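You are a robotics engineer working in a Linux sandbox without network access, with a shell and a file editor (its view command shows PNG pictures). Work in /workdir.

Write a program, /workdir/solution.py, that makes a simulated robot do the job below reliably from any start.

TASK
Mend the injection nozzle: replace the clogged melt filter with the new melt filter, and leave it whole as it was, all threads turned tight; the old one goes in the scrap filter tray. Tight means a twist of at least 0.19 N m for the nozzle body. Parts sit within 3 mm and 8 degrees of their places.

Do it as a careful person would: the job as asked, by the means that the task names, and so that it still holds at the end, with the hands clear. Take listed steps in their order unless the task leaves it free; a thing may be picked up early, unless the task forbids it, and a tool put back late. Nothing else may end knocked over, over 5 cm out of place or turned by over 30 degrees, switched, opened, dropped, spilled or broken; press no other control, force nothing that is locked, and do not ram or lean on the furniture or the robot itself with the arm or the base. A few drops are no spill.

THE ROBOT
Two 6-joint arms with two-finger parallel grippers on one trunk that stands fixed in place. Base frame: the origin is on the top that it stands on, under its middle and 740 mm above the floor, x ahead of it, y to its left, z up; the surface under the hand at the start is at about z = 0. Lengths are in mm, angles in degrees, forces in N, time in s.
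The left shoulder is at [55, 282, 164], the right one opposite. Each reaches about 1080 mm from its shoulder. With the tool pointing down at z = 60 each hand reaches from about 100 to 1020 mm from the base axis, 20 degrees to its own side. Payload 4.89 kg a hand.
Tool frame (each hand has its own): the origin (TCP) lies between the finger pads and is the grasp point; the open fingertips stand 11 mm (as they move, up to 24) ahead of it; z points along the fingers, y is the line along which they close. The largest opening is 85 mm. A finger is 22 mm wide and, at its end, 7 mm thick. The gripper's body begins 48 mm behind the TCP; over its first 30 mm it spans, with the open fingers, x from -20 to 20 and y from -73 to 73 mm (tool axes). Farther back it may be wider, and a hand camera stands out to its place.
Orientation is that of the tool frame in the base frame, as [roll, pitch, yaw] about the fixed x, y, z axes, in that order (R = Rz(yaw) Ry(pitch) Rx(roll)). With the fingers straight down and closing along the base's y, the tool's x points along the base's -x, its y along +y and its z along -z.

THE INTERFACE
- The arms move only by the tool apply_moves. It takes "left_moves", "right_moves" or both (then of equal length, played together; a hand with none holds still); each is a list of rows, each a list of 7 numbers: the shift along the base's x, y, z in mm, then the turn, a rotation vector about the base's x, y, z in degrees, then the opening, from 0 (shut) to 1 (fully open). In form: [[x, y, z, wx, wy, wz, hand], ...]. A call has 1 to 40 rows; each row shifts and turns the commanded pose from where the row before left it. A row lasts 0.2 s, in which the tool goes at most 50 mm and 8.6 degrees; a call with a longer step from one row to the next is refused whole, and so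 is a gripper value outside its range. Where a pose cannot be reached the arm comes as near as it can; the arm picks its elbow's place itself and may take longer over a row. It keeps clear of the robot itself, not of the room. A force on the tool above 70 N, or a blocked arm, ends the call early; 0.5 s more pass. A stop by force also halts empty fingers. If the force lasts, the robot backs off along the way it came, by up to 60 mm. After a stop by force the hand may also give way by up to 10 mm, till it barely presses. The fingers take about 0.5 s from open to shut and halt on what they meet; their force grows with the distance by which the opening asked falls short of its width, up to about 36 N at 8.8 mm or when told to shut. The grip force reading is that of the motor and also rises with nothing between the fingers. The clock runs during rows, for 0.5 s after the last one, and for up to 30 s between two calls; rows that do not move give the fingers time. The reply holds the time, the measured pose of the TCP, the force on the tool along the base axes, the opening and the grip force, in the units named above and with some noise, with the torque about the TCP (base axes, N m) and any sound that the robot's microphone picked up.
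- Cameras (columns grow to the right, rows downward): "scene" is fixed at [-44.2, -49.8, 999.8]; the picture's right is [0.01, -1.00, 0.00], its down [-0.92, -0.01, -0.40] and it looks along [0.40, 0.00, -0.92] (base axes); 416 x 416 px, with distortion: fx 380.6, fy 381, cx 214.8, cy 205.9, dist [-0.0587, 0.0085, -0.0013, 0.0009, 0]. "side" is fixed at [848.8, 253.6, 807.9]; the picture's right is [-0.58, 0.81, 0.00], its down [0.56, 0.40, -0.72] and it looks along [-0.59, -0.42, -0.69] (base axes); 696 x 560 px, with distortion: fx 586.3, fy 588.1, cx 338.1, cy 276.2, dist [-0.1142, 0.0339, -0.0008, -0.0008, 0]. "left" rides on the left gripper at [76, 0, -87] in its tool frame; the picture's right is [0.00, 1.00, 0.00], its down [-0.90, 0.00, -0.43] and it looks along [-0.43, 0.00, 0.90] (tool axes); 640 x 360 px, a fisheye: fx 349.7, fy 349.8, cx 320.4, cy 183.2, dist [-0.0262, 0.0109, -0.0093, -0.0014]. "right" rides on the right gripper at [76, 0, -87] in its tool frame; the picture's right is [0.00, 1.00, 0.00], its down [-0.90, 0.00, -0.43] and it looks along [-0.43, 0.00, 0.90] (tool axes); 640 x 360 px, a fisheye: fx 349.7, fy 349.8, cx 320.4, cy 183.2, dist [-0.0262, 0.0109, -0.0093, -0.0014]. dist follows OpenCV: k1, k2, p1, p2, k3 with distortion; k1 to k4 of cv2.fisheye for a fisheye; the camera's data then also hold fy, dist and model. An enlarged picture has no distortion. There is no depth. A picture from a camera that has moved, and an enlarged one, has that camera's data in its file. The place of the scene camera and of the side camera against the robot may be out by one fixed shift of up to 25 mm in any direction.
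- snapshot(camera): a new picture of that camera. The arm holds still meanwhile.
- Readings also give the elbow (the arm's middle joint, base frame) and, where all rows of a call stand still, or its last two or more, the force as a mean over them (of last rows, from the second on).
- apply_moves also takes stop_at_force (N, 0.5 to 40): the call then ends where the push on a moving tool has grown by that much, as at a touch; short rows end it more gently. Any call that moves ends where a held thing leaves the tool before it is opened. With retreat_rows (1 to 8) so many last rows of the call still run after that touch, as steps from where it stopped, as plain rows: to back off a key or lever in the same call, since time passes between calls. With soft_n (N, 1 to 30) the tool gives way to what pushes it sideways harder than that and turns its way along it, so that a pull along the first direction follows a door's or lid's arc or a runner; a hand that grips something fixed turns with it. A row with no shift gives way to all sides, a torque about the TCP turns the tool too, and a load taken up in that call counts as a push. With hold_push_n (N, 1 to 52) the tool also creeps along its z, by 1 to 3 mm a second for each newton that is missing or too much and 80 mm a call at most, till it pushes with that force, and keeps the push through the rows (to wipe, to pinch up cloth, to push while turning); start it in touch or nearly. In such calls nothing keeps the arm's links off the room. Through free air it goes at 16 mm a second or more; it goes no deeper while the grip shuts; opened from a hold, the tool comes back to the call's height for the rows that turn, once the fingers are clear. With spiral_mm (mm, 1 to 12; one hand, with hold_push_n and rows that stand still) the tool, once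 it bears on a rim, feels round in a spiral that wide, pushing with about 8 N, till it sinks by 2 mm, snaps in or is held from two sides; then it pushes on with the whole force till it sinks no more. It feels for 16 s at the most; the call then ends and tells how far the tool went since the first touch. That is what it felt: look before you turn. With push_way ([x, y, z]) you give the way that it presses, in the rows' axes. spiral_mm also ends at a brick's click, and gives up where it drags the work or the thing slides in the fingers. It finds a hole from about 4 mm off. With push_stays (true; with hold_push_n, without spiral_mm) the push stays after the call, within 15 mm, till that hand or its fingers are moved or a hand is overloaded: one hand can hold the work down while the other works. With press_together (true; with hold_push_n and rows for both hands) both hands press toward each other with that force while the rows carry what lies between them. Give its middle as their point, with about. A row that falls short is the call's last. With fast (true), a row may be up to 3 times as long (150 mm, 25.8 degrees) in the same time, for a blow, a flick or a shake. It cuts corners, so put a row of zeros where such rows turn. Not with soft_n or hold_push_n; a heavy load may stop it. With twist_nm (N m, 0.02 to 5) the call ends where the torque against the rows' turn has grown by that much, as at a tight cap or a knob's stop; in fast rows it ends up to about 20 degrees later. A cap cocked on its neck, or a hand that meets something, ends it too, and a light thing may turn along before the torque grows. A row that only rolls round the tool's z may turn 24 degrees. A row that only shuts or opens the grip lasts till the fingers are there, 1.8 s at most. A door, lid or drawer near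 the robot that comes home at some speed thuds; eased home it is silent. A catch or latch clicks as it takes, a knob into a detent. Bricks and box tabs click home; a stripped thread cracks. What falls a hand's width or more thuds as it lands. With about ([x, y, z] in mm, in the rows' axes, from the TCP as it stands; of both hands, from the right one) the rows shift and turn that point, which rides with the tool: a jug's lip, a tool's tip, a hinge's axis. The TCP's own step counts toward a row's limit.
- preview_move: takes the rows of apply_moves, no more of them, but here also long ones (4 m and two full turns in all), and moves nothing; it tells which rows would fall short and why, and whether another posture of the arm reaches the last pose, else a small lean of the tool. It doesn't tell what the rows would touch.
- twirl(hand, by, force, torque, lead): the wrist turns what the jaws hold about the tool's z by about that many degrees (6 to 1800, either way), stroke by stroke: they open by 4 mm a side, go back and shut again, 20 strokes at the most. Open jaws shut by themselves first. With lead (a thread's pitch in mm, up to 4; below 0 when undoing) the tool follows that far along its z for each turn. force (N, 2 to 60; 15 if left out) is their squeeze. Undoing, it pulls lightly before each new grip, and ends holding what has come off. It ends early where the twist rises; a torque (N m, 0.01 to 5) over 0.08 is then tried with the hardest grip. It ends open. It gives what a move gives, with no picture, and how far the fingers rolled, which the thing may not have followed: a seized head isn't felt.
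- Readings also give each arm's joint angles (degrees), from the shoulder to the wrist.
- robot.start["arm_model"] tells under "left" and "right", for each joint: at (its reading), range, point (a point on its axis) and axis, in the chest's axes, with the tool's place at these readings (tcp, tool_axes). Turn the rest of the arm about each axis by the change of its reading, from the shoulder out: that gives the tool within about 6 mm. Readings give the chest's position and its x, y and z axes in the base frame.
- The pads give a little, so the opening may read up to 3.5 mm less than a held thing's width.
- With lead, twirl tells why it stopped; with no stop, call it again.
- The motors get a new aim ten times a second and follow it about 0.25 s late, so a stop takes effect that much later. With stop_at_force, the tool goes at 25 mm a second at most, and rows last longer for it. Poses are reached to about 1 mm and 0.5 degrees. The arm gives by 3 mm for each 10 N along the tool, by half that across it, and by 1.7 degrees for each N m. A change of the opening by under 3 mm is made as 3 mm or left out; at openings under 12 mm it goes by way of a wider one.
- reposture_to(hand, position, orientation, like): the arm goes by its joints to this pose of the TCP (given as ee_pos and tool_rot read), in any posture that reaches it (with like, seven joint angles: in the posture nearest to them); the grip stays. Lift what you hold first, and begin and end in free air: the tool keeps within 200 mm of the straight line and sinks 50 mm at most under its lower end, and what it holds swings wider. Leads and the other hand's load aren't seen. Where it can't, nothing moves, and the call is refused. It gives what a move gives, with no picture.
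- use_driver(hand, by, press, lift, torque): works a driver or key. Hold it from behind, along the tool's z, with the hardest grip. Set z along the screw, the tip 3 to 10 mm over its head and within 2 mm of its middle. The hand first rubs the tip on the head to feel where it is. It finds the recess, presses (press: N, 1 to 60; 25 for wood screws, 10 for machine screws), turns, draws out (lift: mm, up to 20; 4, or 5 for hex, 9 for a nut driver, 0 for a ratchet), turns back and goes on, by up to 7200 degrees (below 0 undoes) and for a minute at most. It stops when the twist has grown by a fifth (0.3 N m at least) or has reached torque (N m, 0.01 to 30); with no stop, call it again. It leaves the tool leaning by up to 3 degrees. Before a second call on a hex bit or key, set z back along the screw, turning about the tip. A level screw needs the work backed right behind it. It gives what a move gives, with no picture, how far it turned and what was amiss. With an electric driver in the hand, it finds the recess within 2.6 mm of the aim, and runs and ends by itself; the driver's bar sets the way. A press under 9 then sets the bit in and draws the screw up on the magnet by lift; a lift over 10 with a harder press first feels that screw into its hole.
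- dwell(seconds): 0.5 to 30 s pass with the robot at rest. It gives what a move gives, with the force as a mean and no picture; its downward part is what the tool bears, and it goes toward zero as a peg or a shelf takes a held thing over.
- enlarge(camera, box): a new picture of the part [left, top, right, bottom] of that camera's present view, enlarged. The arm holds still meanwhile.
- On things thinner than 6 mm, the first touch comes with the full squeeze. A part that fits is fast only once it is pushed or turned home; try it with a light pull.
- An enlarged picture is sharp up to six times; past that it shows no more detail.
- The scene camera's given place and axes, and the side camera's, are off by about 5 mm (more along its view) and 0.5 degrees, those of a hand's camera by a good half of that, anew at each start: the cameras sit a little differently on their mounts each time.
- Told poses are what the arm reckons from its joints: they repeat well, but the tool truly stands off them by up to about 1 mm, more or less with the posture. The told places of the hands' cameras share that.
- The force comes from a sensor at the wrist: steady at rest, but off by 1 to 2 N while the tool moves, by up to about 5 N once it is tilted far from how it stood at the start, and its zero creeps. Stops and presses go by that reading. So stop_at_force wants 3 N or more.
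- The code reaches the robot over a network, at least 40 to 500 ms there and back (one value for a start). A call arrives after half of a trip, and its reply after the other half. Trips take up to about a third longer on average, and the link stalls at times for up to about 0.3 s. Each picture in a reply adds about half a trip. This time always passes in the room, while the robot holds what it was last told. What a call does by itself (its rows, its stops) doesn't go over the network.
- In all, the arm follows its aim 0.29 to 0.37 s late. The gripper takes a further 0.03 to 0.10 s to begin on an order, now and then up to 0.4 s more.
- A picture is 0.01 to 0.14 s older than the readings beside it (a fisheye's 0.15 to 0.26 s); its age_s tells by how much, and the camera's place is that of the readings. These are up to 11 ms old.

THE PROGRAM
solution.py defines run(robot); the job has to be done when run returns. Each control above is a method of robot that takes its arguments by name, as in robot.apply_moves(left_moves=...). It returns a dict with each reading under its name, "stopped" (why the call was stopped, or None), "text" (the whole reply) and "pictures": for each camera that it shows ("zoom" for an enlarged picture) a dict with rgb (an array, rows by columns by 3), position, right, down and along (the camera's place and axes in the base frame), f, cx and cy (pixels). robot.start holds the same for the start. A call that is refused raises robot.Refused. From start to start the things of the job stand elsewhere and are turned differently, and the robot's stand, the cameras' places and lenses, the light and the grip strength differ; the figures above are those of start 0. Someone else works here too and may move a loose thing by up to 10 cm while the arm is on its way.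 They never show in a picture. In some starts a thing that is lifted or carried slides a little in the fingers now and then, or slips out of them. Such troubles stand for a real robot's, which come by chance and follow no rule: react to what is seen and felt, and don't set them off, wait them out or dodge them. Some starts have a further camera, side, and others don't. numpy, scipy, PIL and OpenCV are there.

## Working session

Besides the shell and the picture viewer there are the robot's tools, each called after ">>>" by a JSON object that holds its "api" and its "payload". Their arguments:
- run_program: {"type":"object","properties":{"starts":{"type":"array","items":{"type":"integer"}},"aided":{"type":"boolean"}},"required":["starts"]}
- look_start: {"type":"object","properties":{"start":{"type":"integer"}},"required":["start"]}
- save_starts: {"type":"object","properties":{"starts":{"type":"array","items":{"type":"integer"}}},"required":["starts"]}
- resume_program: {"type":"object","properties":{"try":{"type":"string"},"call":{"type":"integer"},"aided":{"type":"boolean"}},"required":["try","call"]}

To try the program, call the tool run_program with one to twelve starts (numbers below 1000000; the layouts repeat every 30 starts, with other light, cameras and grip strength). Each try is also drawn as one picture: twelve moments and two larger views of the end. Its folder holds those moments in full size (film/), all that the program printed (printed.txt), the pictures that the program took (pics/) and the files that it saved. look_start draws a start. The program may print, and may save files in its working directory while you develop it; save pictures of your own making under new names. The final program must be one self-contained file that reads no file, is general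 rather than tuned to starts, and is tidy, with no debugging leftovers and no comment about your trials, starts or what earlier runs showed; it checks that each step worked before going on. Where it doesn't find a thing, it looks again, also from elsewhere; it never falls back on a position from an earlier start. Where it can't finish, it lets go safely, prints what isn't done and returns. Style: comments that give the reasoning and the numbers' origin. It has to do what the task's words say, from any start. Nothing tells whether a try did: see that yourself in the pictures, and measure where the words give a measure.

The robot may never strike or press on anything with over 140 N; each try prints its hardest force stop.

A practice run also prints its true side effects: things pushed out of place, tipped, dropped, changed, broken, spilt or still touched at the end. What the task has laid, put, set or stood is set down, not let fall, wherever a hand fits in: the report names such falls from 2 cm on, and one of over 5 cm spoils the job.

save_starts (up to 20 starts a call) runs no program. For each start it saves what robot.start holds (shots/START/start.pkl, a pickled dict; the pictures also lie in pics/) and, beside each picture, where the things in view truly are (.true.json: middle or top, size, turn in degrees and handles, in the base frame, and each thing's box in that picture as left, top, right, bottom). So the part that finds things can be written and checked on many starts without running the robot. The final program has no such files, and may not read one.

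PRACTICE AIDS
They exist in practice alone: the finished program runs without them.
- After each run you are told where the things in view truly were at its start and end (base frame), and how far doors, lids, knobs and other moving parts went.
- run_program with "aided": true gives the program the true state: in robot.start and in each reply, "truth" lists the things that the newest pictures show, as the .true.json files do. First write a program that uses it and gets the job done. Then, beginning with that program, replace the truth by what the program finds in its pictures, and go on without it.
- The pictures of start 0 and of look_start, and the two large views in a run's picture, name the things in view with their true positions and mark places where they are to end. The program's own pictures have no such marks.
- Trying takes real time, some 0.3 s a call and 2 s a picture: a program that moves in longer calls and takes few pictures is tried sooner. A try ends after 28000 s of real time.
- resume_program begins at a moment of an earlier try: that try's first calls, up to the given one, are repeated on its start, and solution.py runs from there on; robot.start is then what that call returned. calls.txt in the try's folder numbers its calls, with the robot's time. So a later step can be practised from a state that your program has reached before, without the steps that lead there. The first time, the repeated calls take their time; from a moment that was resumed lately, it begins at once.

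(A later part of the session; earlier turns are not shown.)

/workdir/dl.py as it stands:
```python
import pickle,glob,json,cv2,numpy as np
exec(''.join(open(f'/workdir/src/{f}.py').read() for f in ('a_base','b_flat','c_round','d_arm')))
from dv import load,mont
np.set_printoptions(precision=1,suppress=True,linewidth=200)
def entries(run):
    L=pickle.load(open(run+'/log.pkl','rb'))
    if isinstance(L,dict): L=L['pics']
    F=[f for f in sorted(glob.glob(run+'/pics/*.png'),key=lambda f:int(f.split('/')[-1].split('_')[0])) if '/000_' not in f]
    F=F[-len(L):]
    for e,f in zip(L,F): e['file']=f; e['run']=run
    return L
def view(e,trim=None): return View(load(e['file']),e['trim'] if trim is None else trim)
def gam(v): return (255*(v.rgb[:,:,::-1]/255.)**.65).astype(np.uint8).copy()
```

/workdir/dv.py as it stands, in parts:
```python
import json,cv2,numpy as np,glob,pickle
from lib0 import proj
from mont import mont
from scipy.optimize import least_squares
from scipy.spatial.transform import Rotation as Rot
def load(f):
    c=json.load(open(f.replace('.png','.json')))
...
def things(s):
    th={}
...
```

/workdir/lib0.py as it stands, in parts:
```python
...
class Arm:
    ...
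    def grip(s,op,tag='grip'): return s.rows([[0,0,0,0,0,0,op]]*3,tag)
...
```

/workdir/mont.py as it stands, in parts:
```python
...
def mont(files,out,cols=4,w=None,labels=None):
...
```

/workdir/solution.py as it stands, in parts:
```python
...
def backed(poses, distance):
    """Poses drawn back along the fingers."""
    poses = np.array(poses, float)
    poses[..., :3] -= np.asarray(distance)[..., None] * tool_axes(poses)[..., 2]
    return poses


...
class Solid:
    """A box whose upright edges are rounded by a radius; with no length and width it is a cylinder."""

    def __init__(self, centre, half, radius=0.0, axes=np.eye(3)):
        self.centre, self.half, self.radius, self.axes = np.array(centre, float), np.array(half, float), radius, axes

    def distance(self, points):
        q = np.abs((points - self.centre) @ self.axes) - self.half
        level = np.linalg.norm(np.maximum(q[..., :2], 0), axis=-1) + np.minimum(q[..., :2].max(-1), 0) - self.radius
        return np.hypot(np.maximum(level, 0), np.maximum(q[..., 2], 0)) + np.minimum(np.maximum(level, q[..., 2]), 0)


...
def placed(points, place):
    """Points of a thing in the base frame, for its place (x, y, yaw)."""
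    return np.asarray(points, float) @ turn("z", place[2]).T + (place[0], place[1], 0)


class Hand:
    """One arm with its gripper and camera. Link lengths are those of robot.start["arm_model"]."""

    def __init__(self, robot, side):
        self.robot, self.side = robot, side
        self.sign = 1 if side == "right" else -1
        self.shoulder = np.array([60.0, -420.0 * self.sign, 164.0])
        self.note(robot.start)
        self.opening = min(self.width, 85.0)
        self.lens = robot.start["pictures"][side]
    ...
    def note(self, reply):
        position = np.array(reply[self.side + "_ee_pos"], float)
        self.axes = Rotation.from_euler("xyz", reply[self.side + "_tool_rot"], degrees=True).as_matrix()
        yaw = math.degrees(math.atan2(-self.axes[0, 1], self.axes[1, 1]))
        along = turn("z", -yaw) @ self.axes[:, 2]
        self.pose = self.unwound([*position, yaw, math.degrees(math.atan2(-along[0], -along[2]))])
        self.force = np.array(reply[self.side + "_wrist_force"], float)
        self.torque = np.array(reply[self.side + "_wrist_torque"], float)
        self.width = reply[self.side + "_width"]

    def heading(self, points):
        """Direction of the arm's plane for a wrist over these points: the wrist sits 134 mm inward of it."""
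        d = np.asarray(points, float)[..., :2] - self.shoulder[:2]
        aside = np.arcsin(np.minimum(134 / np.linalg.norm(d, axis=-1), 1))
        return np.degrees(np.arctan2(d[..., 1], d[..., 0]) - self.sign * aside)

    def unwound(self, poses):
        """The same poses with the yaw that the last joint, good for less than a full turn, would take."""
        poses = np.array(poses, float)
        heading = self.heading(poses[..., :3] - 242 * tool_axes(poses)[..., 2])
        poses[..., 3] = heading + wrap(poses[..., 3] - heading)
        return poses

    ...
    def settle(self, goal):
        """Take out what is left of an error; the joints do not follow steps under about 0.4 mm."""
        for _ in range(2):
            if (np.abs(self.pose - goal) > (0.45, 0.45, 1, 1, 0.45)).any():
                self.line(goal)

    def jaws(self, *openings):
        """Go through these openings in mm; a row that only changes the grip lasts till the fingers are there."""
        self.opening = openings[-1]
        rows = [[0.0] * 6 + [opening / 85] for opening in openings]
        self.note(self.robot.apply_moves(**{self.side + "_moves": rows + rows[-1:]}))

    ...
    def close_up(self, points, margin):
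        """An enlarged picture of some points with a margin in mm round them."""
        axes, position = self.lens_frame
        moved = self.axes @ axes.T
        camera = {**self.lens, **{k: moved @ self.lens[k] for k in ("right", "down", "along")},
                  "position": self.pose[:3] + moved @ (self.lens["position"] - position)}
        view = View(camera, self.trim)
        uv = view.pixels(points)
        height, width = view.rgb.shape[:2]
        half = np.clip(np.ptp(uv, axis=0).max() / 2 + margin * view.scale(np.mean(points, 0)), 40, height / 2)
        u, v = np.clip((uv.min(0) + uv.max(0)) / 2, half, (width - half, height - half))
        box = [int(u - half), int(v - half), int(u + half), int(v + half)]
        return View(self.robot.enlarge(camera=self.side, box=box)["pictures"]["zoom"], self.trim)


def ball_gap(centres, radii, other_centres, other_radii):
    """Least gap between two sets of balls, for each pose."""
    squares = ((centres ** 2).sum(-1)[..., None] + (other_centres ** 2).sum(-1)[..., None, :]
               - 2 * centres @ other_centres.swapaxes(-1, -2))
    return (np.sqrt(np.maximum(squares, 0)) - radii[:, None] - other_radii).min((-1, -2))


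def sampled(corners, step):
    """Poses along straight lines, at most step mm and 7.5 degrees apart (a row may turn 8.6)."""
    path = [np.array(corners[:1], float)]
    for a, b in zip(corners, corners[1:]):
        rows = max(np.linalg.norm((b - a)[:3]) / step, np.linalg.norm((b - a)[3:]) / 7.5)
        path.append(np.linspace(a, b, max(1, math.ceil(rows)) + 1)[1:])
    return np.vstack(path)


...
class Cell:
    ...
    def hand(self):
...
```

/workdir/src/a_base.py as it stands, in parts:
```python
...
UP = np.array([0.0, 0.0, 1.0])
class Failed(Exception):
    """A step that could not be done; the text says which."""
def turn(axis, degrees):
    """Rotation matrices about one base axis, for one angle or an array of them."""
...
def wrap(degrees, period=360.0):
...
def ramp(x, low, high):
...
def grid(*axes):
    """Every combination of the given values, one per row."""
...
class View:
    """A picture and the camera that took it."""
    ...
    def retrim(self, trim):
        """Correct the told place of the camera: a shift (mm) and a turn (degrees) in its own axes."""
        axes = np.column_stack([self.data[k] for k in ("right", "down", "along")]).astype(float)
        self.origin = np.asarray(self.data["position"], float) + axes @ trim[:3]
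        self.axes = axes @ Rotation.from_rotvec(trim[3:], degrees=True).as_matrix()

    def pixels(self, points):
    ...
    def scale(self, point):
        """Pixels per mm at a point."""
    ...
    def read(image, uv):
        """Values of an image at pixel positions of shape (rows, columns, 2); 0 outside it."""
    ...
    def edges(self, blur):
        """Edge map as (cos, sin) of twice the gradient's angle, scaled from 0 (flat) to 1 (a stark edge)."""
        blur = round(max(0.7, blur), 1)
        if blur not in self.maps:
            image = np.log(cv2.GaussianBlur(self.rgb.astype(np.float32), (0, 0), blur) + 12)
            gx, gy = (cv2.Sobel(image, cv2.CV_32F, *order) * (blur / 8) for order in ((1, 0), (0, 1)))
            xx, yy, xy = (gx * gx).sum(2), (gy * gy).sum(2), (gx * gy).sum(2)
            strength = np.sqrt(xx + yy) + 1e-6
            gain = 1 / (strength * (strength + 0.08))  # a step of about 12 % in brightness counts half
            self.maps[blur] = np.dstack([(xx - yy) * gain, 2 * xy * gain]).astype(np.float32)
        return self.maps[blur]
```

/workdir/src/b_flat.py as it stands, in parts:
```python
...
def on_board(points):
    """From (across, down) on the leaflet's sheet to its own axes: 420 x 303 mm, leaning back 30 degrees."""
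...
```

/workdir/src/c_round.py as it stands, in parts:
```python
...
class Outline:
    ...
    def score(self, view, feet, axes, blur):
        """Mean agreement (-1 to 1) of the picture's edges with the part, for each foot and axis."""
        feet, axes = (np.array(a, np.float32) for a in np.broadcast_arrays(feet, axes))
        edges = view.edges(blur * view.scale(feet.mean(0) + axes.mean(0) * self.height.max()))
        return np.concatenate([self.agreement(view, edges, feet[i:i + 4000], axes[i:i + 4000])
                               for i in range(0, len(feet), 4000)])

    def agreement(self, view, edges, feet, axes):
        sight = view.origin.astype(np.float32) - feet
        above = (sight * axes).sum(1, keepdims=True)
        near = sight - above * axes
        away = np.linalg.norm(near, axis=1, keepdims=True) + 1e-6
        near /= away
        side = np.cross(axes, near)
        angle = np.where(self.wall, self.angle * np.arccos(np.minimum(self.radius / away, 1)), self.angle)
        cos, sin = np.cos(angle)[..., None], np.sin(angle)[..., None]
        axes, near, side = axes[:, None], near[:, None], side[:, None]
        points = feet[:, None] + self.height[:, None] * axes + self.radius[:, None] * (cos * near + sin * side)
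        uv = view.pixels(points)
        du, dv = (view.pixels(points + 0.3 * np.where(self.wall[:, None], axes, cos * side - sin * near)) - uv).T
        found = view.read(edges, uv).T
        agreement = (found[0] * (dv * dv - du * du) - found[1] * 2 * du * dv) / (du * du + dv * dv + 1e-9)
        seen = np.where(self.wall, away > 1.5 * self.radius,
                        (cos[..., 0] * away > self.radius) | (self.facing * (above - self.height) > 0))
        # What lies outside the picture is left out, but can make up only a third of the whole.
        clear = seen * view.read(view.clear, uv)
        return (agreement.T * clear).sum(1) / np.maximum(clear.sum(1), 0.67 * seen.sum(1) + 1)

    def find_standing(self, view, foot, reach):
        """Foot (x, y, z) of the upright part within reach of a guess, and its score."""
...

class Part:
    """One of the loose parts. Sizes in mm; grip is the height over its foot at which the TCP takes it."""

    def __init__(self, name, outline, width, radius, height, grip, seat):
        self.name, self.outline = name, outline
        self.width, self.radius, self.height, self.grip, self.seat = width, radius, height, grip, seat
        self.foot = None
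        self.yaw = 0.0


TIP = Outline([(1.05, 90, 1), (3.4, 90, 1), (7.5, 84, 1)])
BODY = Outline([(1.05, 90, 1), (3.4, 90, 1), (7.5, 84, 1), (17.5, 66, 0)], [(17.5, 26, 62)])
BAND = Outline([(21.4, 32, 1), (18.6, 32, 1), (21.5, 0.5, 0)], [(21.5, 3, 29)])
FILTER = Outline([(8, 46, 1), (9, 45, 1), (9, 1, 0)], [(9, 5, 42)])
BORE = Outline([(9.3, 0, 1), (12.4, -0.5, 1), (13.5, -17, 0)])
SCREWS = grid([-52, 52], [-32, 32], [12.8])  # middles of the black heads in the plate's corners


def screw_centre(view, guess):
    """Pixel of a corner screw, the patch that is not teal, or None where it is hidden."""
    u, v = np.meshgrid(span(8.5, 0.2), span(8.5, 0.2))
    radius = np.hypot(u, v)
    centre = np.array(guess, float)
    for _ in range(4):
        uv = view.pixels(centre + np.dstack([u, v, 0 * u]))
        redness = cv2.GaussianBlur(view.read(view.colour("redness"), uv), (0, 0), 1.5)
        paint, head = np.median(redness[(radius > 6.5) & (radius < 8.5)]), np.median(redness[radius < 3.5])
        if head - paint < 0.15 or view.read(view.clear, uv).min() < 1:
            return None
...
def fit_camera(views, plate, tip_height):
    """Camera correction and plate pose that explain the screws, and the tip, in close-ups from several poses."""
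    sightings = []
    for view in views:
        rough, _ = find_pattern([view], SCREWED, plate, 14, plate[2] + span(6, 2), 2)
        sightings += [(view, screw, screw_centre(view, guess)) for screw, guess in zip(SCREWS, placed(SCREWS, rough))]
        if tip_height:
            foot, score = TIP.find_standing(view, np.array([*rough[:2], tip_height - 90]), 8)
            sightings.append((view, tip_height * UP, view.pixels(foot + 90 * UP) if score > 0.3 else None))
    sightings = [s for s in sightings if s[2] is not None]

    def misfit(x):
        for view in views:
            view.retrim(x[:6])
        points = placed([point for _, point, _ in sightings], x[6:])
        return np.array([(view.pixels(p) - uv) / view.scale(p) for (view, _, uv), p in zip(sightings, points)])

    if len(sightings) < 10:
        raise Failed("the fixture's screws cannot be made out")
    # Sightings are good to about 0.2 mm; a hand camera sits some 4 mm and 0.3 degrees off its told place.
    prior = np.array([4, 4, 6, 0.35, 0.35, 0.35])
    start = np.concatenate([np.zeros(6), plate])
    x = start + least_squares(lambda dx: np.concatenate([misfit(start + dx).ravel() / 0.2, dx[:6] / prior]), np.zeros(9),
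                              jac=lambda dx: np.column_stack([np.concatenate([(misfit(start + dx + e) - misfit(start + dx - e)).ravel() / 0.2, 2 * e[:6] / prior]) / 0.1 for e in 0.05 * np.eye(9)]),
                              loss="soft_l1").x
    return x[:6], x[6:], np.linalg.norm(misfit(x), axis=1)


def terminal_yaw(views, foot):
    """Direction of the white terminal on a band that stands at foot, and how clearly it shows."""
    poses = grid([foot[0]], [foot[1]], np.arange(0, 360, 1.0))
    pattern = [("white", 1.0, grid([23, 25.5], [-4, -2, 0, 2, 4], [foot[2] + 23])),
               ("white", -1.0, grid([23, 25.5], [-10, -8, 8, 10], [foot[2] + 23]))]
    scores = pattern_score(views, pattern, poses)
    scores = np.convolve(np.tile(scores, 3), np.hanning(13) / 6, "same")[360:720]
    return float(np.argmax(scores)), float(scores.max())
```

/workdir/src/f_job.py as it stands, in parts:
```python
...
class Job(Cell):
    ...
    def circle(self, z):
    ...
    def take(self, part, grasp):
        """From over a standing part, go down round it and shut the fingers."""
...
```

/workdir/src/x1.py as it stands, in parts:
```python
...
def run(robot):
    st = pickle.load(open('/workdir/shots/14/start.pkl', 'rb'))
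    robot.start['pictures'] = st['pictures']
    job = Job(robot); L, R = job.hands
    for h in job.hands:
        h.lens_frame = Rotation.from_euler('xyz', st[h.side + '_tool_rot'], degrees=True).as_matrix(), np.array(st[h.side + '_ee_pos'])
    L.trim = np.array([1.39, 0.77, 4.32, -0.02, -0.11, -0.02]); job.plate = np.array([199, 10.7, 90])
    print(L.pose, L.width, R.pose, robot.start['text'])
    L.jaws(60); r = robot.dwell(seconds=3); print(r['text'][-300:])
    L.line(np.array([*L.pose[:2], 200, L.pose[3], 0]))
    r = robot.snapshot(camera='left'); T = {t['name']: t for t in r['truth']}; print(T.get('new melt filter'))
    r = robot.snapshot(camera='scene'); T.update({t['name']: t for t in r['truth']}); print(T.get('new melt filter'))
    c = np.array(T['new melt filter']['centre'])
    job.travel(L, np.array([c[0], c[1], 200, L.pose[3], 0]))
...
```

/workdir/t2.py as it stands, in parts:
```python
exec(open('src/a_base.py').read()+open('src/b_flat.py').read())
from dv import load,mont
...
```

View /workdir/v/m.png

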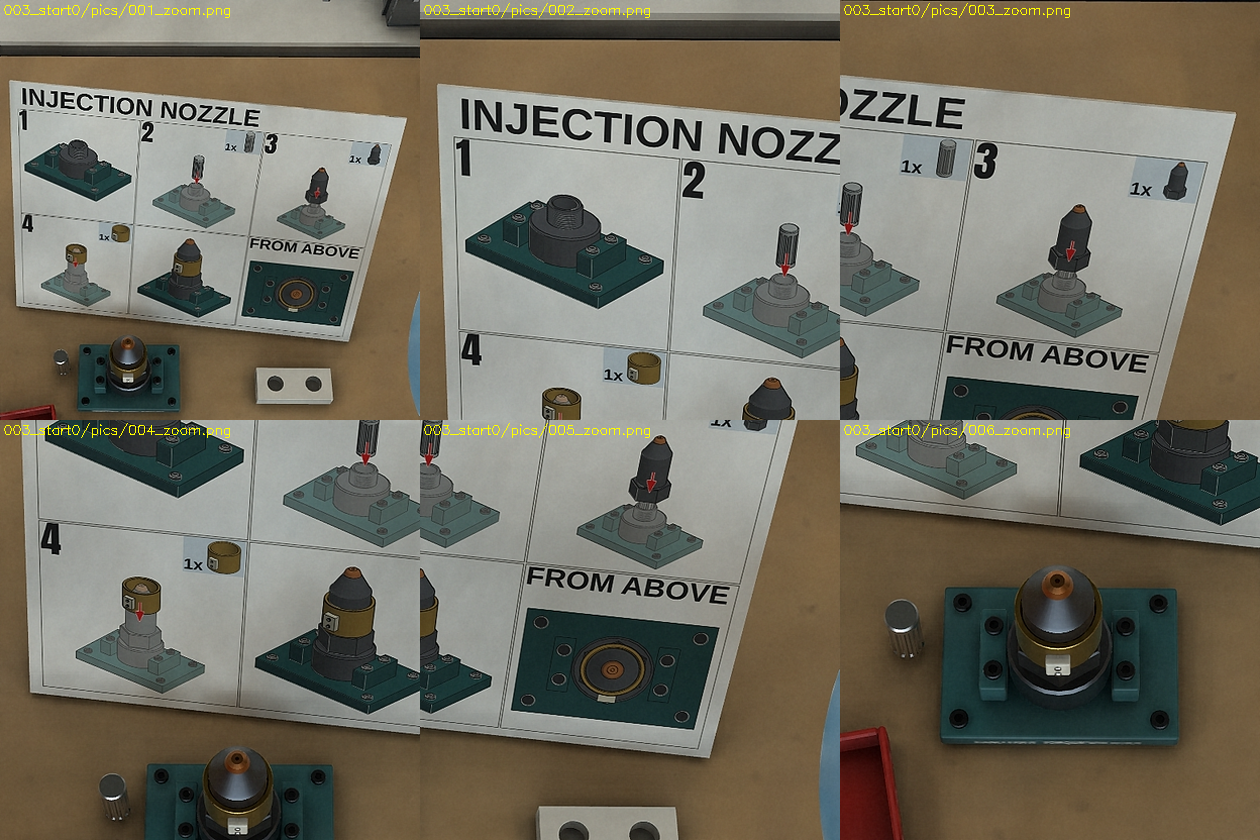

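```bash
cd /workdir && python3 - <<'E'
from dl import *
ims=[];labs=[]
for run in ['runs/011_start0','runs/012_start13','runs/012_start14']:
    for e in entries(run):
        if e['name']=='enlarge' and ('measure' in e['by'] or '_held' in e['by']):
            v=view(e); ims.append(gam(v)); labs.append('%s #%d %s'%(run[-7:],e['n'],v.rgb.shape[:2]))
print(len(ims))
mont(ims[:24],'v/m.png',6,250,labs)
from dv import things
import json,glob
for s in (5,7,11,12,13,15):
    T=[]
    for f in glob.glob(f'shots/{s}/pics/*.true.json'):
        T+=[(t['name'],tuple(t['centre'][:2]),t['yaw']) for t in json.load(open(f))['things'] if t['name']=='parts bin']
    print(s,set(T))
E
```

```text
17
5 {('parts bin', (500.0, 710.0), 91.0), ('parts bin', (500.0, -330.0), 91.0)}
7 {('parts bin', (500.0, -330.0), 91.0)}
11 {('parts bin', (500.0, -330.0), 91.0)}
12 {('parts bin', (400.0, -330.0), 91.0)}
13 {('parts bin', (500.0, 710.0), 91.0), ('parts bin', (500.0, -330.0), 91.0)}
15 {('parts bin', (500.0, -330.0), 91.0)}
```

View /workdir/v/m.png

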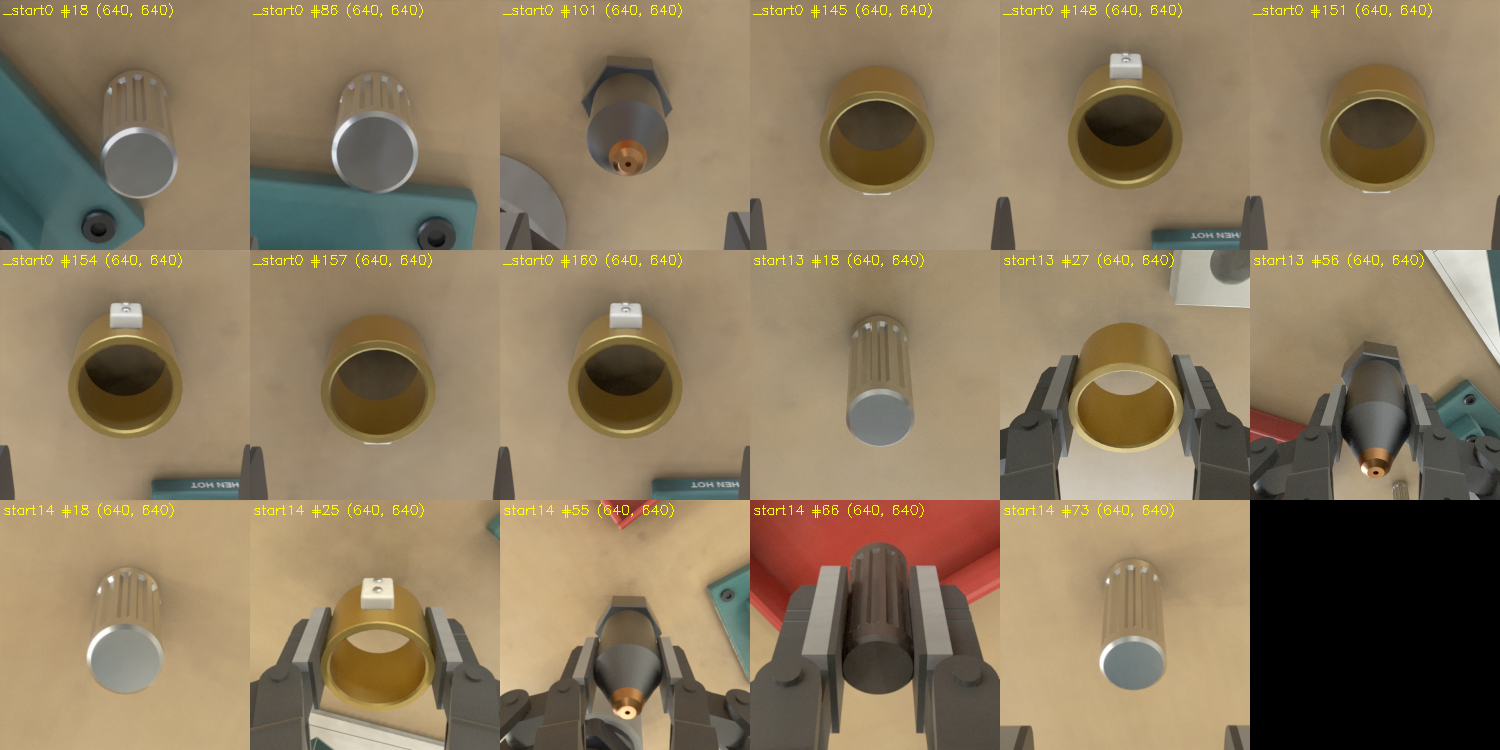

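```bash
cd /workdir && cp -r src src_v1 && python3 - <<'E'
import re
p='src/a_base.py'; s=open(p).read()
s=s.replace('''        return self.maps[blur]
''','''        return self.maps[blur]

    def along_edges(self, points, tangents, blur):
        """Agreement (-1 to 1) of the picture's edges with lines through points, and how far each is in sight."""
        uv = self.pixels(points)
        du, dv = np.moveaxis(self.pixels(points + 0.3 * tangents) - uv, -1, 0)
        cos, sin = np.moveaxis(self.read(self.edges(blur), uv), -1, 0)
        return (cos * (dv * dv - du * du) - sin * 2 * du * dv) / (du * du + dv * dv + 1e-9), self.read(self.clear, uv)
''')
open(p,'w').write(s)
p='src/c_round.py'; s=open(p).read()
s=s.replace('''        edges = view.edges(blur * view.scale(feet.mean(0) + axes.mean(0) * self.height.max()))
        return np.concatenate([self.agreement(view, edges, feet[i:i + 4000], axes[i:i + 4000])
                               for i in range(0, len(feet), 4000)])

    def agreement(self, view, edges, feet, axes):''','''        blur *= view.scale(feet.mean(0) + axes.mean(0) * self.height.max())
        return np.concatenate([self.agreement(view, feet[i:i + 4000], axes[i:i + 4000], blur)
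                               for i in range(0, len(feet), 4000)])

    def agreement(self, view, feet, axes, blur):''')
s=s.replace('''        uv = view.pixels(points)
        du, dv = (view.pixels(points + 0.3 * np.where(self.wall[:, None], axes, cos * side - sin * near)) - uv).T
        found = view.read(edges, uv).T
        agreement = (found[0] * (dv * dv - du * du) - found[1] * 2 * du * dv) / (du * du + dv * dv + 1e-9)
''','''        agreement, clear = view.along_edges(points, np.where(self.wall[:, None], axes, cos * side - sin * near), blur)
''')
s=s.replace('''        clear = seen * view.read(view.clear, uv)
        return (agreement.T * clear)''','''        clear *= seen
        return (agreement * clear)''')
s+='''

def hexagon_yaw(view, foot):
    """Direction (0 to 60) of a corner of the upright body's hexagon, and how clearly it shows."""
    yaws = np.arange(0, 60, 0.5)
    faces = turn("z", yaws[:, None] + 30 + 60 * np.arange(6))
    spots = grid([20.5], [-9, -6, -3, 0, 3, 6, 9], [0.5, 21.5])  # a face is 23.7 mm wide and 22 mm high
    points = foot + spots @ faces.swapaxes(-1, -2)
    tangents = np.broadcast_to(faces[..., None, :, 1], points.shape)
    agreement, clear = view.along_edges(*(a.reshape(len(yaws), -1, 3) for a in (points, tangents)), 0.5 * view.scale(foot))
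    # Faces that are turned to the camera show both edges, those at the sides only the upper one.
    facing = ((view.origin - points) * faces[..., None, :, 0]).sum(-1) / np.linalg.norm((view.origin - foot)[:2])
    seen = clear * ramp(facing + 0.8 * (spots[:, 2] > 1), 0.1, 0.4).reshape(len(yaws), -1)
    scores = (agreement * seen).sum(1) / (seen.sum(1) + 1)
    scores = np.convolve(np.tile(scores, 3), np.hanning(13) / 6, "same")[len(yaws):-len(yaws)]
    return float(yaws[np.argmax(scores)]), float(scores.max())
'''
open(p,'w').write(s)
E
cat > t6.py <<'E'
from dl import *
for run in ['runs/011_start0','runs/012_start13','runs/012_start14','runs/012_start25','runs/012_start18']:
    for e in entries(run):
        if e['name']!='enlarge': continue
        t=e['truth'].get('nozzle body')
        if not t: continue
        if 'circle' in e['by'] or (e['n']==101 and '011' in run) or e['load']=='nozzle body':
            v=view(e); foot=np.array(t['centre'],float)-45*UP
            foot,s=TIP.find_standing(v,foot,6)
            print(run[-7:],e['n'],e['by'][-3],foot,round(s,2),hexagon_yaw(v,foot),t['yaw']%60)
E
python3 t6.py
```

```text
_start0 4 survey [299.4 -38.4  40. ] 0.71 (0.5, 0.4819733244912727) 30.0
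_start0 7 survey [303.1 -39.   40. ] 0.73 (59.0, 0.43263639319690955) 30.0
_start0 10 survey [300.9 -41.9  40. ] 0.71 (59.5, 0.5801977408650117) 30.0
_start0 12 survey [300.9 -41.8  40. ] 0.67 (59.0, 0.49754456458455254) 30.0
_start0 14 survey [302.5 -38.6  40. ] 0.67 (59.0, 0.41139659470803586) 30.0
_start0 16 survey [299.1 -38.8  40. ] 0.67 (1.0, 0.44280663559589967) 30.0
_start0 101 fetch [123.2  -8.2   0. ] 0.62 (7.5, 0.5373650973604006) 38.0
start13 4 survey [851.9 190.4  40. ] 0.72 (3.0, 0.3997473671445024) 30.0
start13 7 survey [849.5 189.8  40. ] 0.75 (0.0, 0.5079162721556152) 30.0
start13 10 survey [851.4 188.   40. ] 0.69 (4.0, 0.4545994129838164) 30.0
start13 12 survey [850.8 188.   40. ] 0.69 (56.5, 0.3822929460713512) 30.0
start13 14 survey [849.9 190.   40. ] 0.71 (59.5, 0.48835860446560003) 30.0
start13 16 survey [851.8 190.   40. ] 0.72 (59.0, 0.3707754237488275) 30.0
start13 56 _lower2 [851.5  54.1  20. ] 0.55 (3.5, 0.6180581727440696) 33.0
start14 4 survey [199.1   8.6  40. ] 0.67 (57.0, 0.4129079367539214) 30.0
start14 7 survey [197.6  11.6  40. ] 0.71 (56.5, 0.42051676570373014) 30.0
start14 10 survey [200.5  11.6  40. ] 0.7 (58.0, 0.4428631513032318) 30.0
start14 12 survey [200.2  11.6  40. ] 0.67 (3.0, 0.3499583440727491) 30.0
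start14 14 survey [198.   10.8  40. ] 0.72 (32.5, 0.28809769479356706) 30.0
start14 16 survey [199.8   9.   40. ] 0.65 (2.5, 0.33643716757670866) 30.0
start14 55 _lower2 [95.4 89.9 18. ] 0.63 (38.0, 0.17078551706218448) 58.0
start25 4 survey [ 299.9 -140.9   40. ] 0.75 (2.0, 0.4764891562696626) 30.0
start25 7 survey [ 300.5 -137.9   40. ] 0.74 (57.0, 0.39332741654550424) 30.0
start25 10 survey [ 302.6 -139.5   40. ] 0.74 (59.5, 0.5951177424359362) 30.0
start25 12 survey [ 302.2 -139.1   40. ] 0.73 (0.0, 0.5161141413537306) 30.0
start25 14 survey [ 300.2 -138.5   40. ] 0.75 (3.0, 0.34616403956223935) 30.0
start25 16 survey [ 300.6 -140.5   40. ] 0.7 (2.5, 0.44783386964931016) 30.0
start18 4 survey [201.4 -43.8  40. ] 0.75 (4.5, 0.4831056215868392) 30.0
start18 7 survey [198.  -41.5  40. ] 0.7 (2.0, 0.4955562948995314) 30.0
start18 10 survey [201.8 -39.5  40. ] 0.73 (59.5, 0.5316395765115096) 30.0
start18 12 survey [201.6 -40.1  40. ] 0.75 (0.5, 0.5649921247224778) 30.0
start18 14 survey [198.6 -40.9  40. ] 0.69 (2.0, 0.44431975852728034) 30.0
start18 16 survey [200.5 -43.1  40. ] 0.69 (0.0, 0.4345031760493928) 30.0
```

```bash
cd /workdir && python3 - <<'E'
p='src/c_round.py'; s=open(p).read()
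a=s.index('class Part:'); b=s.index('TIP = Outline')
s=s[:a]+'''class Part:
    """One of the loose parts. Sizes in mm; grip is the height over its foot at which the TCP takes it."""

    def __init__(self, name, outline, width, radius, height, grip, seat):
        self.name, self.outline = name, outline
        self.width, self.radius, self.height, self.grip, self.seat = width, radius, height, grip, seat
        self.foot = None  # None while it is held or lost
        self.axis = UP
        self.yaw = 0.0

    def stand(self, xy, z):
        self.foot, self.axis = np.array([xy[0], xy[1], z], float), UP

    @property
    def top(self):
        return self.foot + self.height * self.axis

    @property
    def lying(self):
        return self.axis[2] < 0.9

    def solid(self):
        lean, toward = math.acos(self.axis[2]), math.atan2(self.axis[1], self.axis[0])
        return Solid((self.foot + self.top) / 2, (0, 0, self.height / 2), self.radius,
                     turn("z", math.degrees(toward)) @ turn("y", math.degrees(lean)))


'''+s[b:]
a=s.index('    # Sightings are good'); b=s.index('def terminal_yaw')
s=s[:a]+'''    # Sightings are good to about 0.2 mm; a hand camera sits some 4 mm and 0.3 degrees off its told place.
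    prior = np.array([4, 4, 6, 0.35, 0.35, 0.35])

    def errors(x):
        return np.concatenate([misfit(x).ravel() / 0.2, x[:6] / prior])

    def slopes(x):  # over wide steps, since the projection is in single precision
        return np.column_stack([(errors(x + step) - errors(x - step)) / 0.1 for step in 0.05 * np.eye(9)])

    x = least_squares(errors, np.concatenate([np.zeros(6), plate]), slopes, loss="soft_l1").x
    return x[:6], x[6:], float(np.median(np.linalg.norm(misfit(x), axis=1)))


'''+s[b:]
open(p,'w').write(s)
E
cat > src/d_arm.py <<'E'


# A pose of a hand is (x, y, z, yaw, tilt). At yaw 0 the fingers point down and close along y, with the
# camera toward -x. The tilt is about the closing line, so the pads stay upright on a standing part.

def tool_axes(poses):
    poses = np.asarray(poses, float)
    return turn("z", poses[..., 3]) @ turn("y", poses[..., 4]) @ np.diag([-1.0, 1.0, -1.0])


def at_height(poses, z):
    poses = np.array(poses, float)
    poses[..., 2] = z
    return poses


def backed(poses, distance):
    """Poses drawn back along the fingers."""
    poses = np.array(poses, float)
    poses[..., :3] -= np.asarray(distance)[..., None] * tool_axes(poses)[..., 2]
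    return poses


def sampled(corners, step):
    """Poses along straight lines, at most step mm and 7.5 degrees apart (a row may turn 8.6)."""
    path = [np.array(corners[:1], float)]
    for a, b in zip(corners, corners[1:]):
        rows = max(np.linalg.norm((b - a)[:3]) / step, np.linalg.norm((b - a)[3:]) / 7.5)
        path.append(np.linspace(a, b, math.ceil(rows) + 1)[1:])
    return np.vstack(path)


def placed(points, place):
    """Points of a thing in the base frame, for its place (x, y, yaw)."""
    return np.asarray(points, float) @ turn("z", place[2]).T + (place[0], place[1], 0)


def gripper_balls(opening):
    """Balls (x, y, z, radius) in the tool frame that enclose the fingers (the first 12), hand and camera."""
    tip = 24 - 13 * (opening / 85) ** 2.5  # the fingers swing on an arc: 24 mm ahead shut, 11 mm open
    finger = [(x, opening / 2 + 3.5, tip - back, 5) for x in (-6, 6) for back in (5, 15, 27)]
    links = [(0, opening / 2 + 10, tip - 44, 15), (0, 44 + 0.11 * opening, -56, 20), (0, 22, -74, 25)]
    rest = [(0, 0, -112, 44), (0, 0, -150, 42), (0, 0, -195, 42), (83, 0, -98, 24), (55, 0, -122, 15),
            (-42, 0, -105, 26)]
    return np.array([(x, side * y, z, r) for x, y, z, r in finger + links for side in (1, -1)] + rest, float)


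def ball_gap(centres, radii, other_centres, other_radii):
    """Least gap between two sets of balls, for each pose."""
    squares = ((centres ** 2).sum(-1)[..., None] + (other_centres ** 2).sum(-1)[..., None, :]
               - 2 * centres @ other_centres.swapaxes(-1, -2))
    return (np.sqrt(np.maximum(squares, 0)) - radii[:, None] - other_radii).min((-1, -2))


class Solid:
    """A box whose upright edges are rounded by a radius; with no length and width it is a cylinder."""

    def __init__(self, centre, half, radius=0.0, axes=np.eye(3)):
        self.centre, self.half, self.radius, self.axes = np.array(centre, float), np.array(half, float), radius, axes

    def distance(self, points):
        q = np.abs((points - self.centre) @ self.axes) - self.half
        level = np.linalg.norm(np.maximum(q[..., :2], 0), axis=-1) + np.minimum(q[..., :2].max(-1), 0) - self.radius
        return np.hypot(np.maximum(level, 0), np.maximum(q[..., 2], 0)) + np.minimum(np.maximum(level, q[..., 2]), 0)


def post(xy, radius, height):
    return Solid((xy[0], xy[1], height / 2), (0, 0, height / 2), radius)


def block(place, half_u, half_v, height):
    return Solid((place[0], place[1], height / 2), (half_u, half_v, height / 2), axes=turn("z", place[2]))


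class Grip:
    """How a part sits in the hand that has shut on it at a pose."""

    def __init__(self, part, pose):
        axis = turn("z", -pose[3]) @ part.axis
        lean = math.degrees(math.atan2(axis[0], axis[2]))
        self.part = part
        self.tilt = pose[4] - lean  # of the hand, when the part is upright
        self.offset = turn("y", -lean) @ turn("z", -pose[3]) @ (pose[:3] - part.foot) * (1, 0, 1)  # foot to TCP
        self.yaw = part.yaw - pose[3]
        rim = np.array([turn("z", a) @ (part.radius - 4, 0, h) for a in range(0, 360, 45) for h in (4, 16, 28)])
        self.balls = np.column_stack([(rim - self.offset) @ tool_axes([0, 0, 0, 0, self.tilt]), np.full(len(rim), 4)])

    def pose(self, xy, z, yaw):
        """The pose of the hand, at a yaw, that has the part upright with its foot at (xy, z)."""
        return np.array([*(turn("z", yaw) @ self.offset + (xy[0], xy[1], z)), yaw, self.tilt])

    def foot(self, pose):
        return pose[:3] - turn("z", pose[3]) @ turn("y", pose[4] - self.tilt) @ self.offset


class Hand:
    """One arm with its gripper and camera. Link lengths are those of robot.start["arm_model"]."""

    def __init__(self, robot, side):
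        self.robot, self.side = robot, side
        self.sign = 1 if side == "right" else -1
        self.shoulder = np.array([60.0, -420.0 * self.sign, 164.0])
        self.update(robot.start)
        self.opening = min(self.width, 85.0)
        self.lens = robot.start["pictures"][side]
        self.lens_frame = self.axes, self.pose[:3]
        self.trim = np.zeros(6)
        self.grip = None

    def update(self, reply):
        position = np.array(reply[self.side + "_ee_pos"], float)
        self.axes = Rotation.from_euler("xyz", reply[self.side + "_tool_rot"], degrees=True).as_matrix()
        yaw = math.degrees(math.atan2(-self.axes[0, 1], self.axes[1, 1]))
        along = turn("z", -yaw) @ self.axes[:, 2]
        self.pose = self.unwound([*position, yaw, math.degrees(math.atan2(-along[0], -along[2]))])
        self.force = np.array(reply[self.side + "_wrist_force"], float)
        self.torque = np.array(reply[self.side + "_wrist_torque"], float)
        self.width = reply[self.side + "_width"]

    def heading(self, points):
        """Direction of the arm's plane for a wrist over these points: the wrist sits 134 mm inward of it."""
        d = np.asarray(points, float)[..., :2] - self.shoulder[:2]
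        aside = np.arcsin(np.minimum(134 / np.linalg.norm(d, axis=-1), 1))
        return np.degrees(np.arctan2(d[..., 1], d[..., 0]) - self.sign * aside)

    def unwound(self, poses):
        """The same poses with the yaw that the last joint, good for less than a full turn, would take."""
        poses = np.array(poses, float)
        heading = self.heading(poses[..., :3] - 242 * tool_axes(poses)[..., 2])
        poses[..., 3] = heading + wrap(poses[..., 3] - heading)
        return poses

    def body(self, poses, tool):
        """Balls (centres, radii) round the arm and its tool at each pose, and the slack to its own limits."""
        axes = tool_axes(poses)
        wrist = poses[:, :3] - 242 * axes[..., 2]
        heading = self.heading(wrist)
        ahead, left = (turn("z", heading)[..., i] for i in (0, 1))
        inward = self.sign * left
        link = np.cross(axes[..., 2], left)
        link /= np.linalg.norm(link, axis=1, keepdims=True)
        knuckle = wrist - 100 * link
        fore_end = knuckle - 127 * inward
        out, up = ((fore_end - self.shoulder) * ahead).sum(1), fore_end[:, 2] - self.shoulder[2]
        reach = np.hypot(out, up)
        rise = np.arctan2(up, out) + np.arccos(np.clip((425 ** 2 + reach ** 2 - 392 ** 2) / (850 * reach), -1, 1))
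        elbow = self.shoulder + 425 * (np.cos(rise)[:, None] * ahead + np.sin(rise)[:, None] * UP)
        roll = np.degrees(np.arctan2(-(axes[..., 1] * link).sum(1), -(axes[..., 0] * link).sum(1)))
        roll = poses[:, 3] - heading + wrap(roll - poses[:, 3] + heading)
        root = self.shoulder + 138 * inward
        top = np.broadcast_to(self.shoulder, root.shape)
        chains = [(top - 130 * UP, top, 3, 70), (top, root, 3, 62), (root, elbow + 138 * inward, 8, 54),
                  (elbow + 138 * inward, elbow, 3, 60), (elbow + 7 * inward, fore_end, 14, 40),
                  (fore_end, knuckle, 4, 44), (knuckle, wrist, 3, 44)]
        centres = np.concatenate([np.linspace(a, b, n, axis=1) for a, b, n, _ in chains]
                                 + [poses[:, None, :3] + tool[:, :3] @ axes.transpose(0, 2, 1)], 1)
        radii = np.concatenate([np.full(n, r) for _, _, n, r in chains] + [tool[:, 3]])
        # The controller keeps the tool about 16 mm farther than these balls from the arm's own column,
        # shoulder and upper arm, which are the first 14.
        own = ball_gap(centres[:, -len(tool):], tool[:, 3], centres[:, :14], radii[:14]) - 16
        # The links reach 817 mm and fold to 120 mm, the last joint turns 175 degrees either way, and
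        # the wrist cannot come over the shoulder.
        return centres, radii, np.min([815 - reach, reach - 125, 172 - np.abs(roll), own,
                                       np.linalg.norm((wrist - self.shoulder)[:, :2], axis=1) - 160], 0)

    def rests(self):
        """Poses in which this arm waits high up, ahead of its shoulder or swung to either side."""
        return [np.array([*(self.shoulder + turn("z", h) @ (470, 134 * self.sign, 0))[:2], 440, h, 0])
                for h in self.sign * np.array([0, -45, -90, 25])]

    def rows(self, steps):
        return [[*map(float, step), self.opening / 85] for step in steps]

    def steps(self, path):
        """Shifts and turns that lead through poses from where the hand is measured to be."""
        places = np.vstack([self.pose[:3], path[:, :3]])
        axes = np.concatenate([self.axes[None], tool_axes(path)])
        turns = Rotation.from_matrix(axes[1:] @ axes[:-1].transpose(0, 2, 1)).as_rotvec(degrees=True)
        return np.hstack([np.diff(places, axis=0), turns])

    def send(self, steps, still=0, **options):
        """Play steps, then so many rows at rest; returns why they were stopped, or None."""
        rows = self.rows(list(steps) + [np.zeros(6)] * still)
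        for start in range(0, len(rows), 40):
            reply = self.robot.apply_moves(**{self.side + "_moves": rows[start:start + 40]}, **options)
            self.update(reply)
            if reply["stopped"]:
                return reply["stopped"]
        return None

    def follow(self, corners, step, still=2, **options):
        path = sampled([self.pose, *corners], step)[1:]
        return self.send(self.steps(path), still, **options) if len(path) else None

    def can_follow(self, corners):
        """Whether the controller, which has its own margins, would take this way."""
        path = sampled([self.pose, *corners], 40)
        path = path[::-math.ceil(len(path) / 40)][::-1]
        return "fall short" not in self.robot.preview_move(**{self.side + "_moves": self.rows(self.steps(path))})["text"]

    def settle(self, goal):
        """Take out what is left of an error; the joints do not follow steps under about 0.4 mm."""
        for _ in range(2):
            if (np.abs(self.pose - goal) > (0.5, 0.5, 1, 1, 0.5)).any():
                self.follow([goal], 10)

    def roll(self, degrees, lead, step, still=0, **options):
        """Turn about the upright, anticlockwise from above if positive, rising by lead mm a turn."""
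        rows = max(1, math.ceil(abs(degrees) / step))
        return self.send([np.array([0, 0, lead / 360, 0, 0, 1]) * degrees / rows] * rows, still, **options)

    def jaws(self, *openings):
        """Go through these openings in mm; a row that only changes the grip lasts till the fingers are there."""
        self.opening = openings[-1]
        rows = [[0.0] * 6 + [min(opening / 85, 1.0)] for opening in openings]
        self.update(self.robot.apply_moves(**{self.side + "_moves": rows + rows[-1:]}))

    def masked(self, picture):
        """A view from this hand's camera, with the fingers and their load marked as hiding what is behind."""
        view = View(picture, self.trim)
        balls = list(gripper_balls(self.width)[:18]) + (list(self.grip.balls) if self.grip else [])
        for *centre, radius in balls:
            centre = self.pose[:3] + self.axes @ centre
            cv2.circle(view.clear, tuple(map(int, view.pixels(centre))), int(1.3 * radius * view.scale(centre)), 0, -1)
        return view

    def glance(self):
        return self.masked(self.robot.snapshot(camera=self.side)["pictures"][self.side])

    def close_up(self, points, margin):
        """An enlarged picture of some points with a margin in mm round them."""
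        axes, position = self.lens_frame
        moved = self.axes @ axes.T
        camera = {**self.lens, **{k: moved @ self.lens[k] for k in ("right", "down", "along")},
                  "position": self.pose[:3] + moved @ (self.lens["position"] - position)}
        view = View(camera, self.trim)
        uv = view.pixels(points)
        height, width = view.rgb.shape[:2]
        half = np.clip(np.ptp(uv, axis=0).max() / 2 + margin * view.scale(np.mean(points, 0)), 40, height / 2)
        u, v = np.clip((uv.min(0) + uv.max(0)) / 2, half, (width - half, height - half))
        box = [int(u - half), int(v - half), int(u + half), int(v + half)]
        return self.masked(self.robot.enlarge(camera=self.side, box=box)["pictures"]["zoom"])
E
cat > src/e_cell.py <<'E'


COMFORT = 12.0  # mm of clearance beyond which one way is as good as another
STUB_TOP = 58.0  # the threaded stub on the fixture, which the filter stands in
TRAY_FLOOR = 4.0
CARRY = 30.0  # a part crosses the table this far over it: low, yet above the 18 mm filter block
TILTS = (0, 10, -10, 20, -20, 30, -30, 40, -40, 50, -50)  # the plainest first
YAWS = np.array(sorted(range(-180, 180, 15), key=abs), float)


class NoRoom(Failed):
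    """No pose or way was found in which the arm clears everything."""


class Cell:
    """What stands where, and how the arms get about among it."""

    def __init__(self, robot):
        self.robot = robot
        self.hands = [Hand(robot, "left"), Hand(robot, "right")]  # the one that works at the fixture comes first
        # The palm is 48 mm behind the TCP and must clear the tip; the fingertips reach 24 mm ahead
        # and must clear the hexagon, the stub and the table. That fixes the grip heights.
        self.band = Part("heater band", BAND, width=43, radius=27, height=32, grip=26, seat=62)
        self.body = Part("nozzle body", BODY, width=35, radius=24, height=90, grip=63, seat=40)
        self.old = Part("clogged filter", FILTER, width=18, radius=9, height=46, grip=43, seat=42)
        self.new = Part("new filter", FILTER, width=18, radius=9, height=46, grip=43, seat=42)
        self.parts = [self.band, self.body, self.old, self.new]
        self.plate = self.tray = self.leaflet = None  # each as (x, y, yaw)
        self.floor = 0.0  # the tool stays above this, which is raised while things are unaccounted for
        self.margin = 0.0  # added to the arms' distance from each other and from their limits

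    def other(self, hand):
        return self.hands[hand is self.hands[0]]

    def mounted(self, part):
        return part.foot is not None and part.foot[2] > 35 and np.linalg.norm(part.foot[:2] - self.plate[:2]) < 5

    def stack_top(self):
        """Height of the highest thing on the fixture's axis."""
        return max([STUB_TOP] + [part.top[2] for part in self.parts if self.mounted(part)])

    def solids(self, ignore=()):
        """Everything known to stand on the table. To ignore "stack" is to ignore the stub and all that is on it."""
        solids = [post((0, 0), 55, 100), post((-35, 0), 45, 900)]  # the camera mast between the arms
        if self.plate is not None:
            solids += [block(self.plate, 62, 42, 15), block(self.plate, 44, 22, 34), post(self.plate, 28, 40)]
            solids += [] if "stack" in ignore else [post(self.plate, 14, STUB_TOP)]
        if self.tray is not None:
            solids += [block((*placed([u, v, 0], self.tray)[:2], self.tray[2]), du, dv, 25)
                       for u, v, du, dv in ((62, 0, 3, 45), (-62, 0, 3, 45), (0, 42, 65, 3), (0, -42, 65, 3))]
        if self.leaflet is not None:
            axes = turn("z", self.leaflet[2])
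            solids += [Solid(placed(on_board([(210, 152)])[0], self.leaflet), (213, 5, 154), axes=axes @ turn("x", -30)),
                       Solid(placed([0, 45, 75], self.leaflet), (115, 55, 75), axes=axes)]
        return solids + [part.solid() for part in self.parts if part.foot is not None and part not in ignore
                         and not ("stack" in ignore and self.mounted(part))]

    def room(self, hand, poses, opening, ignore=(), waits=None):
        """Least clearance of an arm and its load at each pose (rows), for each pose of the other arm (columns)."""
        other = self.other(hand)
        tool = np.vstack([gripper_balls(opening)] + ([hand.grip.balls] if hand.grip else []))
        centres, radii, slack = hand.body(poses, tool)
        # The table's height is known far better than anything on it, so 3 mm over it is room enough.
        lowest = (centres[:, -len(tool):, 2] - tool[:, 3]).min(1) - self.floor + COMFORT - 3
        alone = np.min([slack - self.margin, lowest] + [(solid.distance(centres) - radii).min(1)
                                                         for solid in self.solids(ignore)], 0)
        others, other_radii, _ = other.body(np.array(waits or [other.pose] + other.rests()), gripper_balls(85))
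        # The controller keeps the arms about 35 mm farther apart than these balls would.
        apart = np.column_stack([ball_gap(centres, radii, balls, other_radii) for balls in others]) - 35 - self.margin
        return np.minimum(np.minimum(alone[:, None], apart), COMFORT)

    def choose(self, hand, options, opening, ignore=()):
        """Of options, each a row of poses, the first with room to spare or else the roomiest."""
        options = hand.unwound(options) if len(options) else np.zeros((0, 1, 5))
        best, most = None, -1.0
        for some in np.array_split(options, options[..., 0].size // 500 + 1):
            if len(some) and most < COMFORT - 1:
                room = self.room(hand, some.reshape(-1, 5), opening, ignore)
                room = room.reshape(*some.shape[:2], -1).min(1).max(1)
                if room.max() > most + 1:
                    best, most = some[np.argmax(room > room.max() - 0.5)], room.max()
        if best is None:
            raise NoRoom("there is no room for the %s arm" % hand.side)
        return best

    def routes(self, hand, goal):
        """Ways to a pose: up, across or round the shoulder, and down, the shortest first; then detours."""
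        start, plain = hand.pose, []
        ends = [(at_height(start, max(rise, start[2])), at_height(goal, max(fall, goal[2])))
                for rise, fall in itertools.product((0, 110, 160, 220, 300, 360), repeat=2)]
        for a, b in ends:
            middle = (a + b) / 2
            out = np.array([a, middle, b])[:, :2] - hand.shoulder[:2]
            radii = np.linalg.norm(out, axis=1)
            middle[:2] += out[1] * ((radii[0] + radii[2]) / (2 * radii[1]) - 1)
            plain += [(start, a, b, goal), (start, a, middle, b, goal)]
        plain = {np.round(route, 1).tobytes(): route for route in plain}.values()
        yield from sorted(plain, key=lambda route: np.linalg.norm(np.diff(route, axis=0)[:, :3], axis=1).sum())
        chance = np.random.default_rng(0)
        for size in np.linspace(0.2, 1, 300):
            a, b = ends[chance.integers(len(ends))]
            via = [a + share * (b - a) + size * chance.normal(0, (90, 90, 70, 50, 15)) for share in (0.3, 0.7)]
            yield (start, a, *via, b, goal)

    def travel(self, hand, goal, then=(), make_way=True):
        """Go to a pose by a clear way. The other arm makes way for that, and for the poses that then follow."""
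        other = self.other(hand)
        waits = [other.pose] + (other.rests() if make_way else [])
        opening = max(hand.opening, hand.width)
        later = self.room(hand, np.array([goal, *then]), opening, ["stack", *self.parts], waits).min(0)
        need = np.minimum(self.room(hand, np.array([hand.pose, goal]), opening, (), waits).min(0), later).max() - 1
        most = -np.inf
        for tries, route in enumerate(self.routes(hand, goal)):
            room = np.minimum(self.room(hand, sampled(route, 12), opening, (), waits).min(0), later)
            if room.max() > most + 0.5:
                most, way, wait = room.max(), route[1:], np.argmax(room > room.max() - 0.5)
            if most >= need or (tries > 72 and most > 4):
                break
        log("travel", hand.side, goal, "room", most, "need", need, "tries", tries, "wait", wait)
        if most < min(need, 0) or need < -15:
            raise NoRoom("there is no clear way for the %s arm" % hand.side)
        if wait:
            self.travel(other, waits[wait], make_way=False)
        if not hand.can_follow([*way, *then]):
            self.margin += 8
            raise NoRoom("the %s arm cannot go the way that was planned" % hand.side)
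        stopped = hand.follow(way, 25 if hand.grip else 40)
        self.check_load(hand)
        if stopped or np.abs(hand.pose - goal).max() > 6:
            raise Failed("the %s arm did not get where it was sent (%s)" % (hand.side, stopped or "it fell short"))

    @staticmethod
    def check_load(hand):
        if hand.grip and abs(hand.width - hand.grip.part.width) > 4:
            raise Failed("the %s left the fingers" % hand.grip.part.name)

    @staticmethod
    def facing(hand, point, tilts=TILTS):
        """Poses that have the TCP at a point: each tilt in turn, with the yaws nearest to the present one first."""
        now = hand.pose[3] - hand.heading(hand.pose)
        yaws = hand.heading(point) + YAWS[np.argsort(np.abs(YAWS - now), kind="stable")]
        return np.array([(*point, yaw, tilt) for tilt in tilts for yaw in yaws])
E
```

```text
(no output)
```

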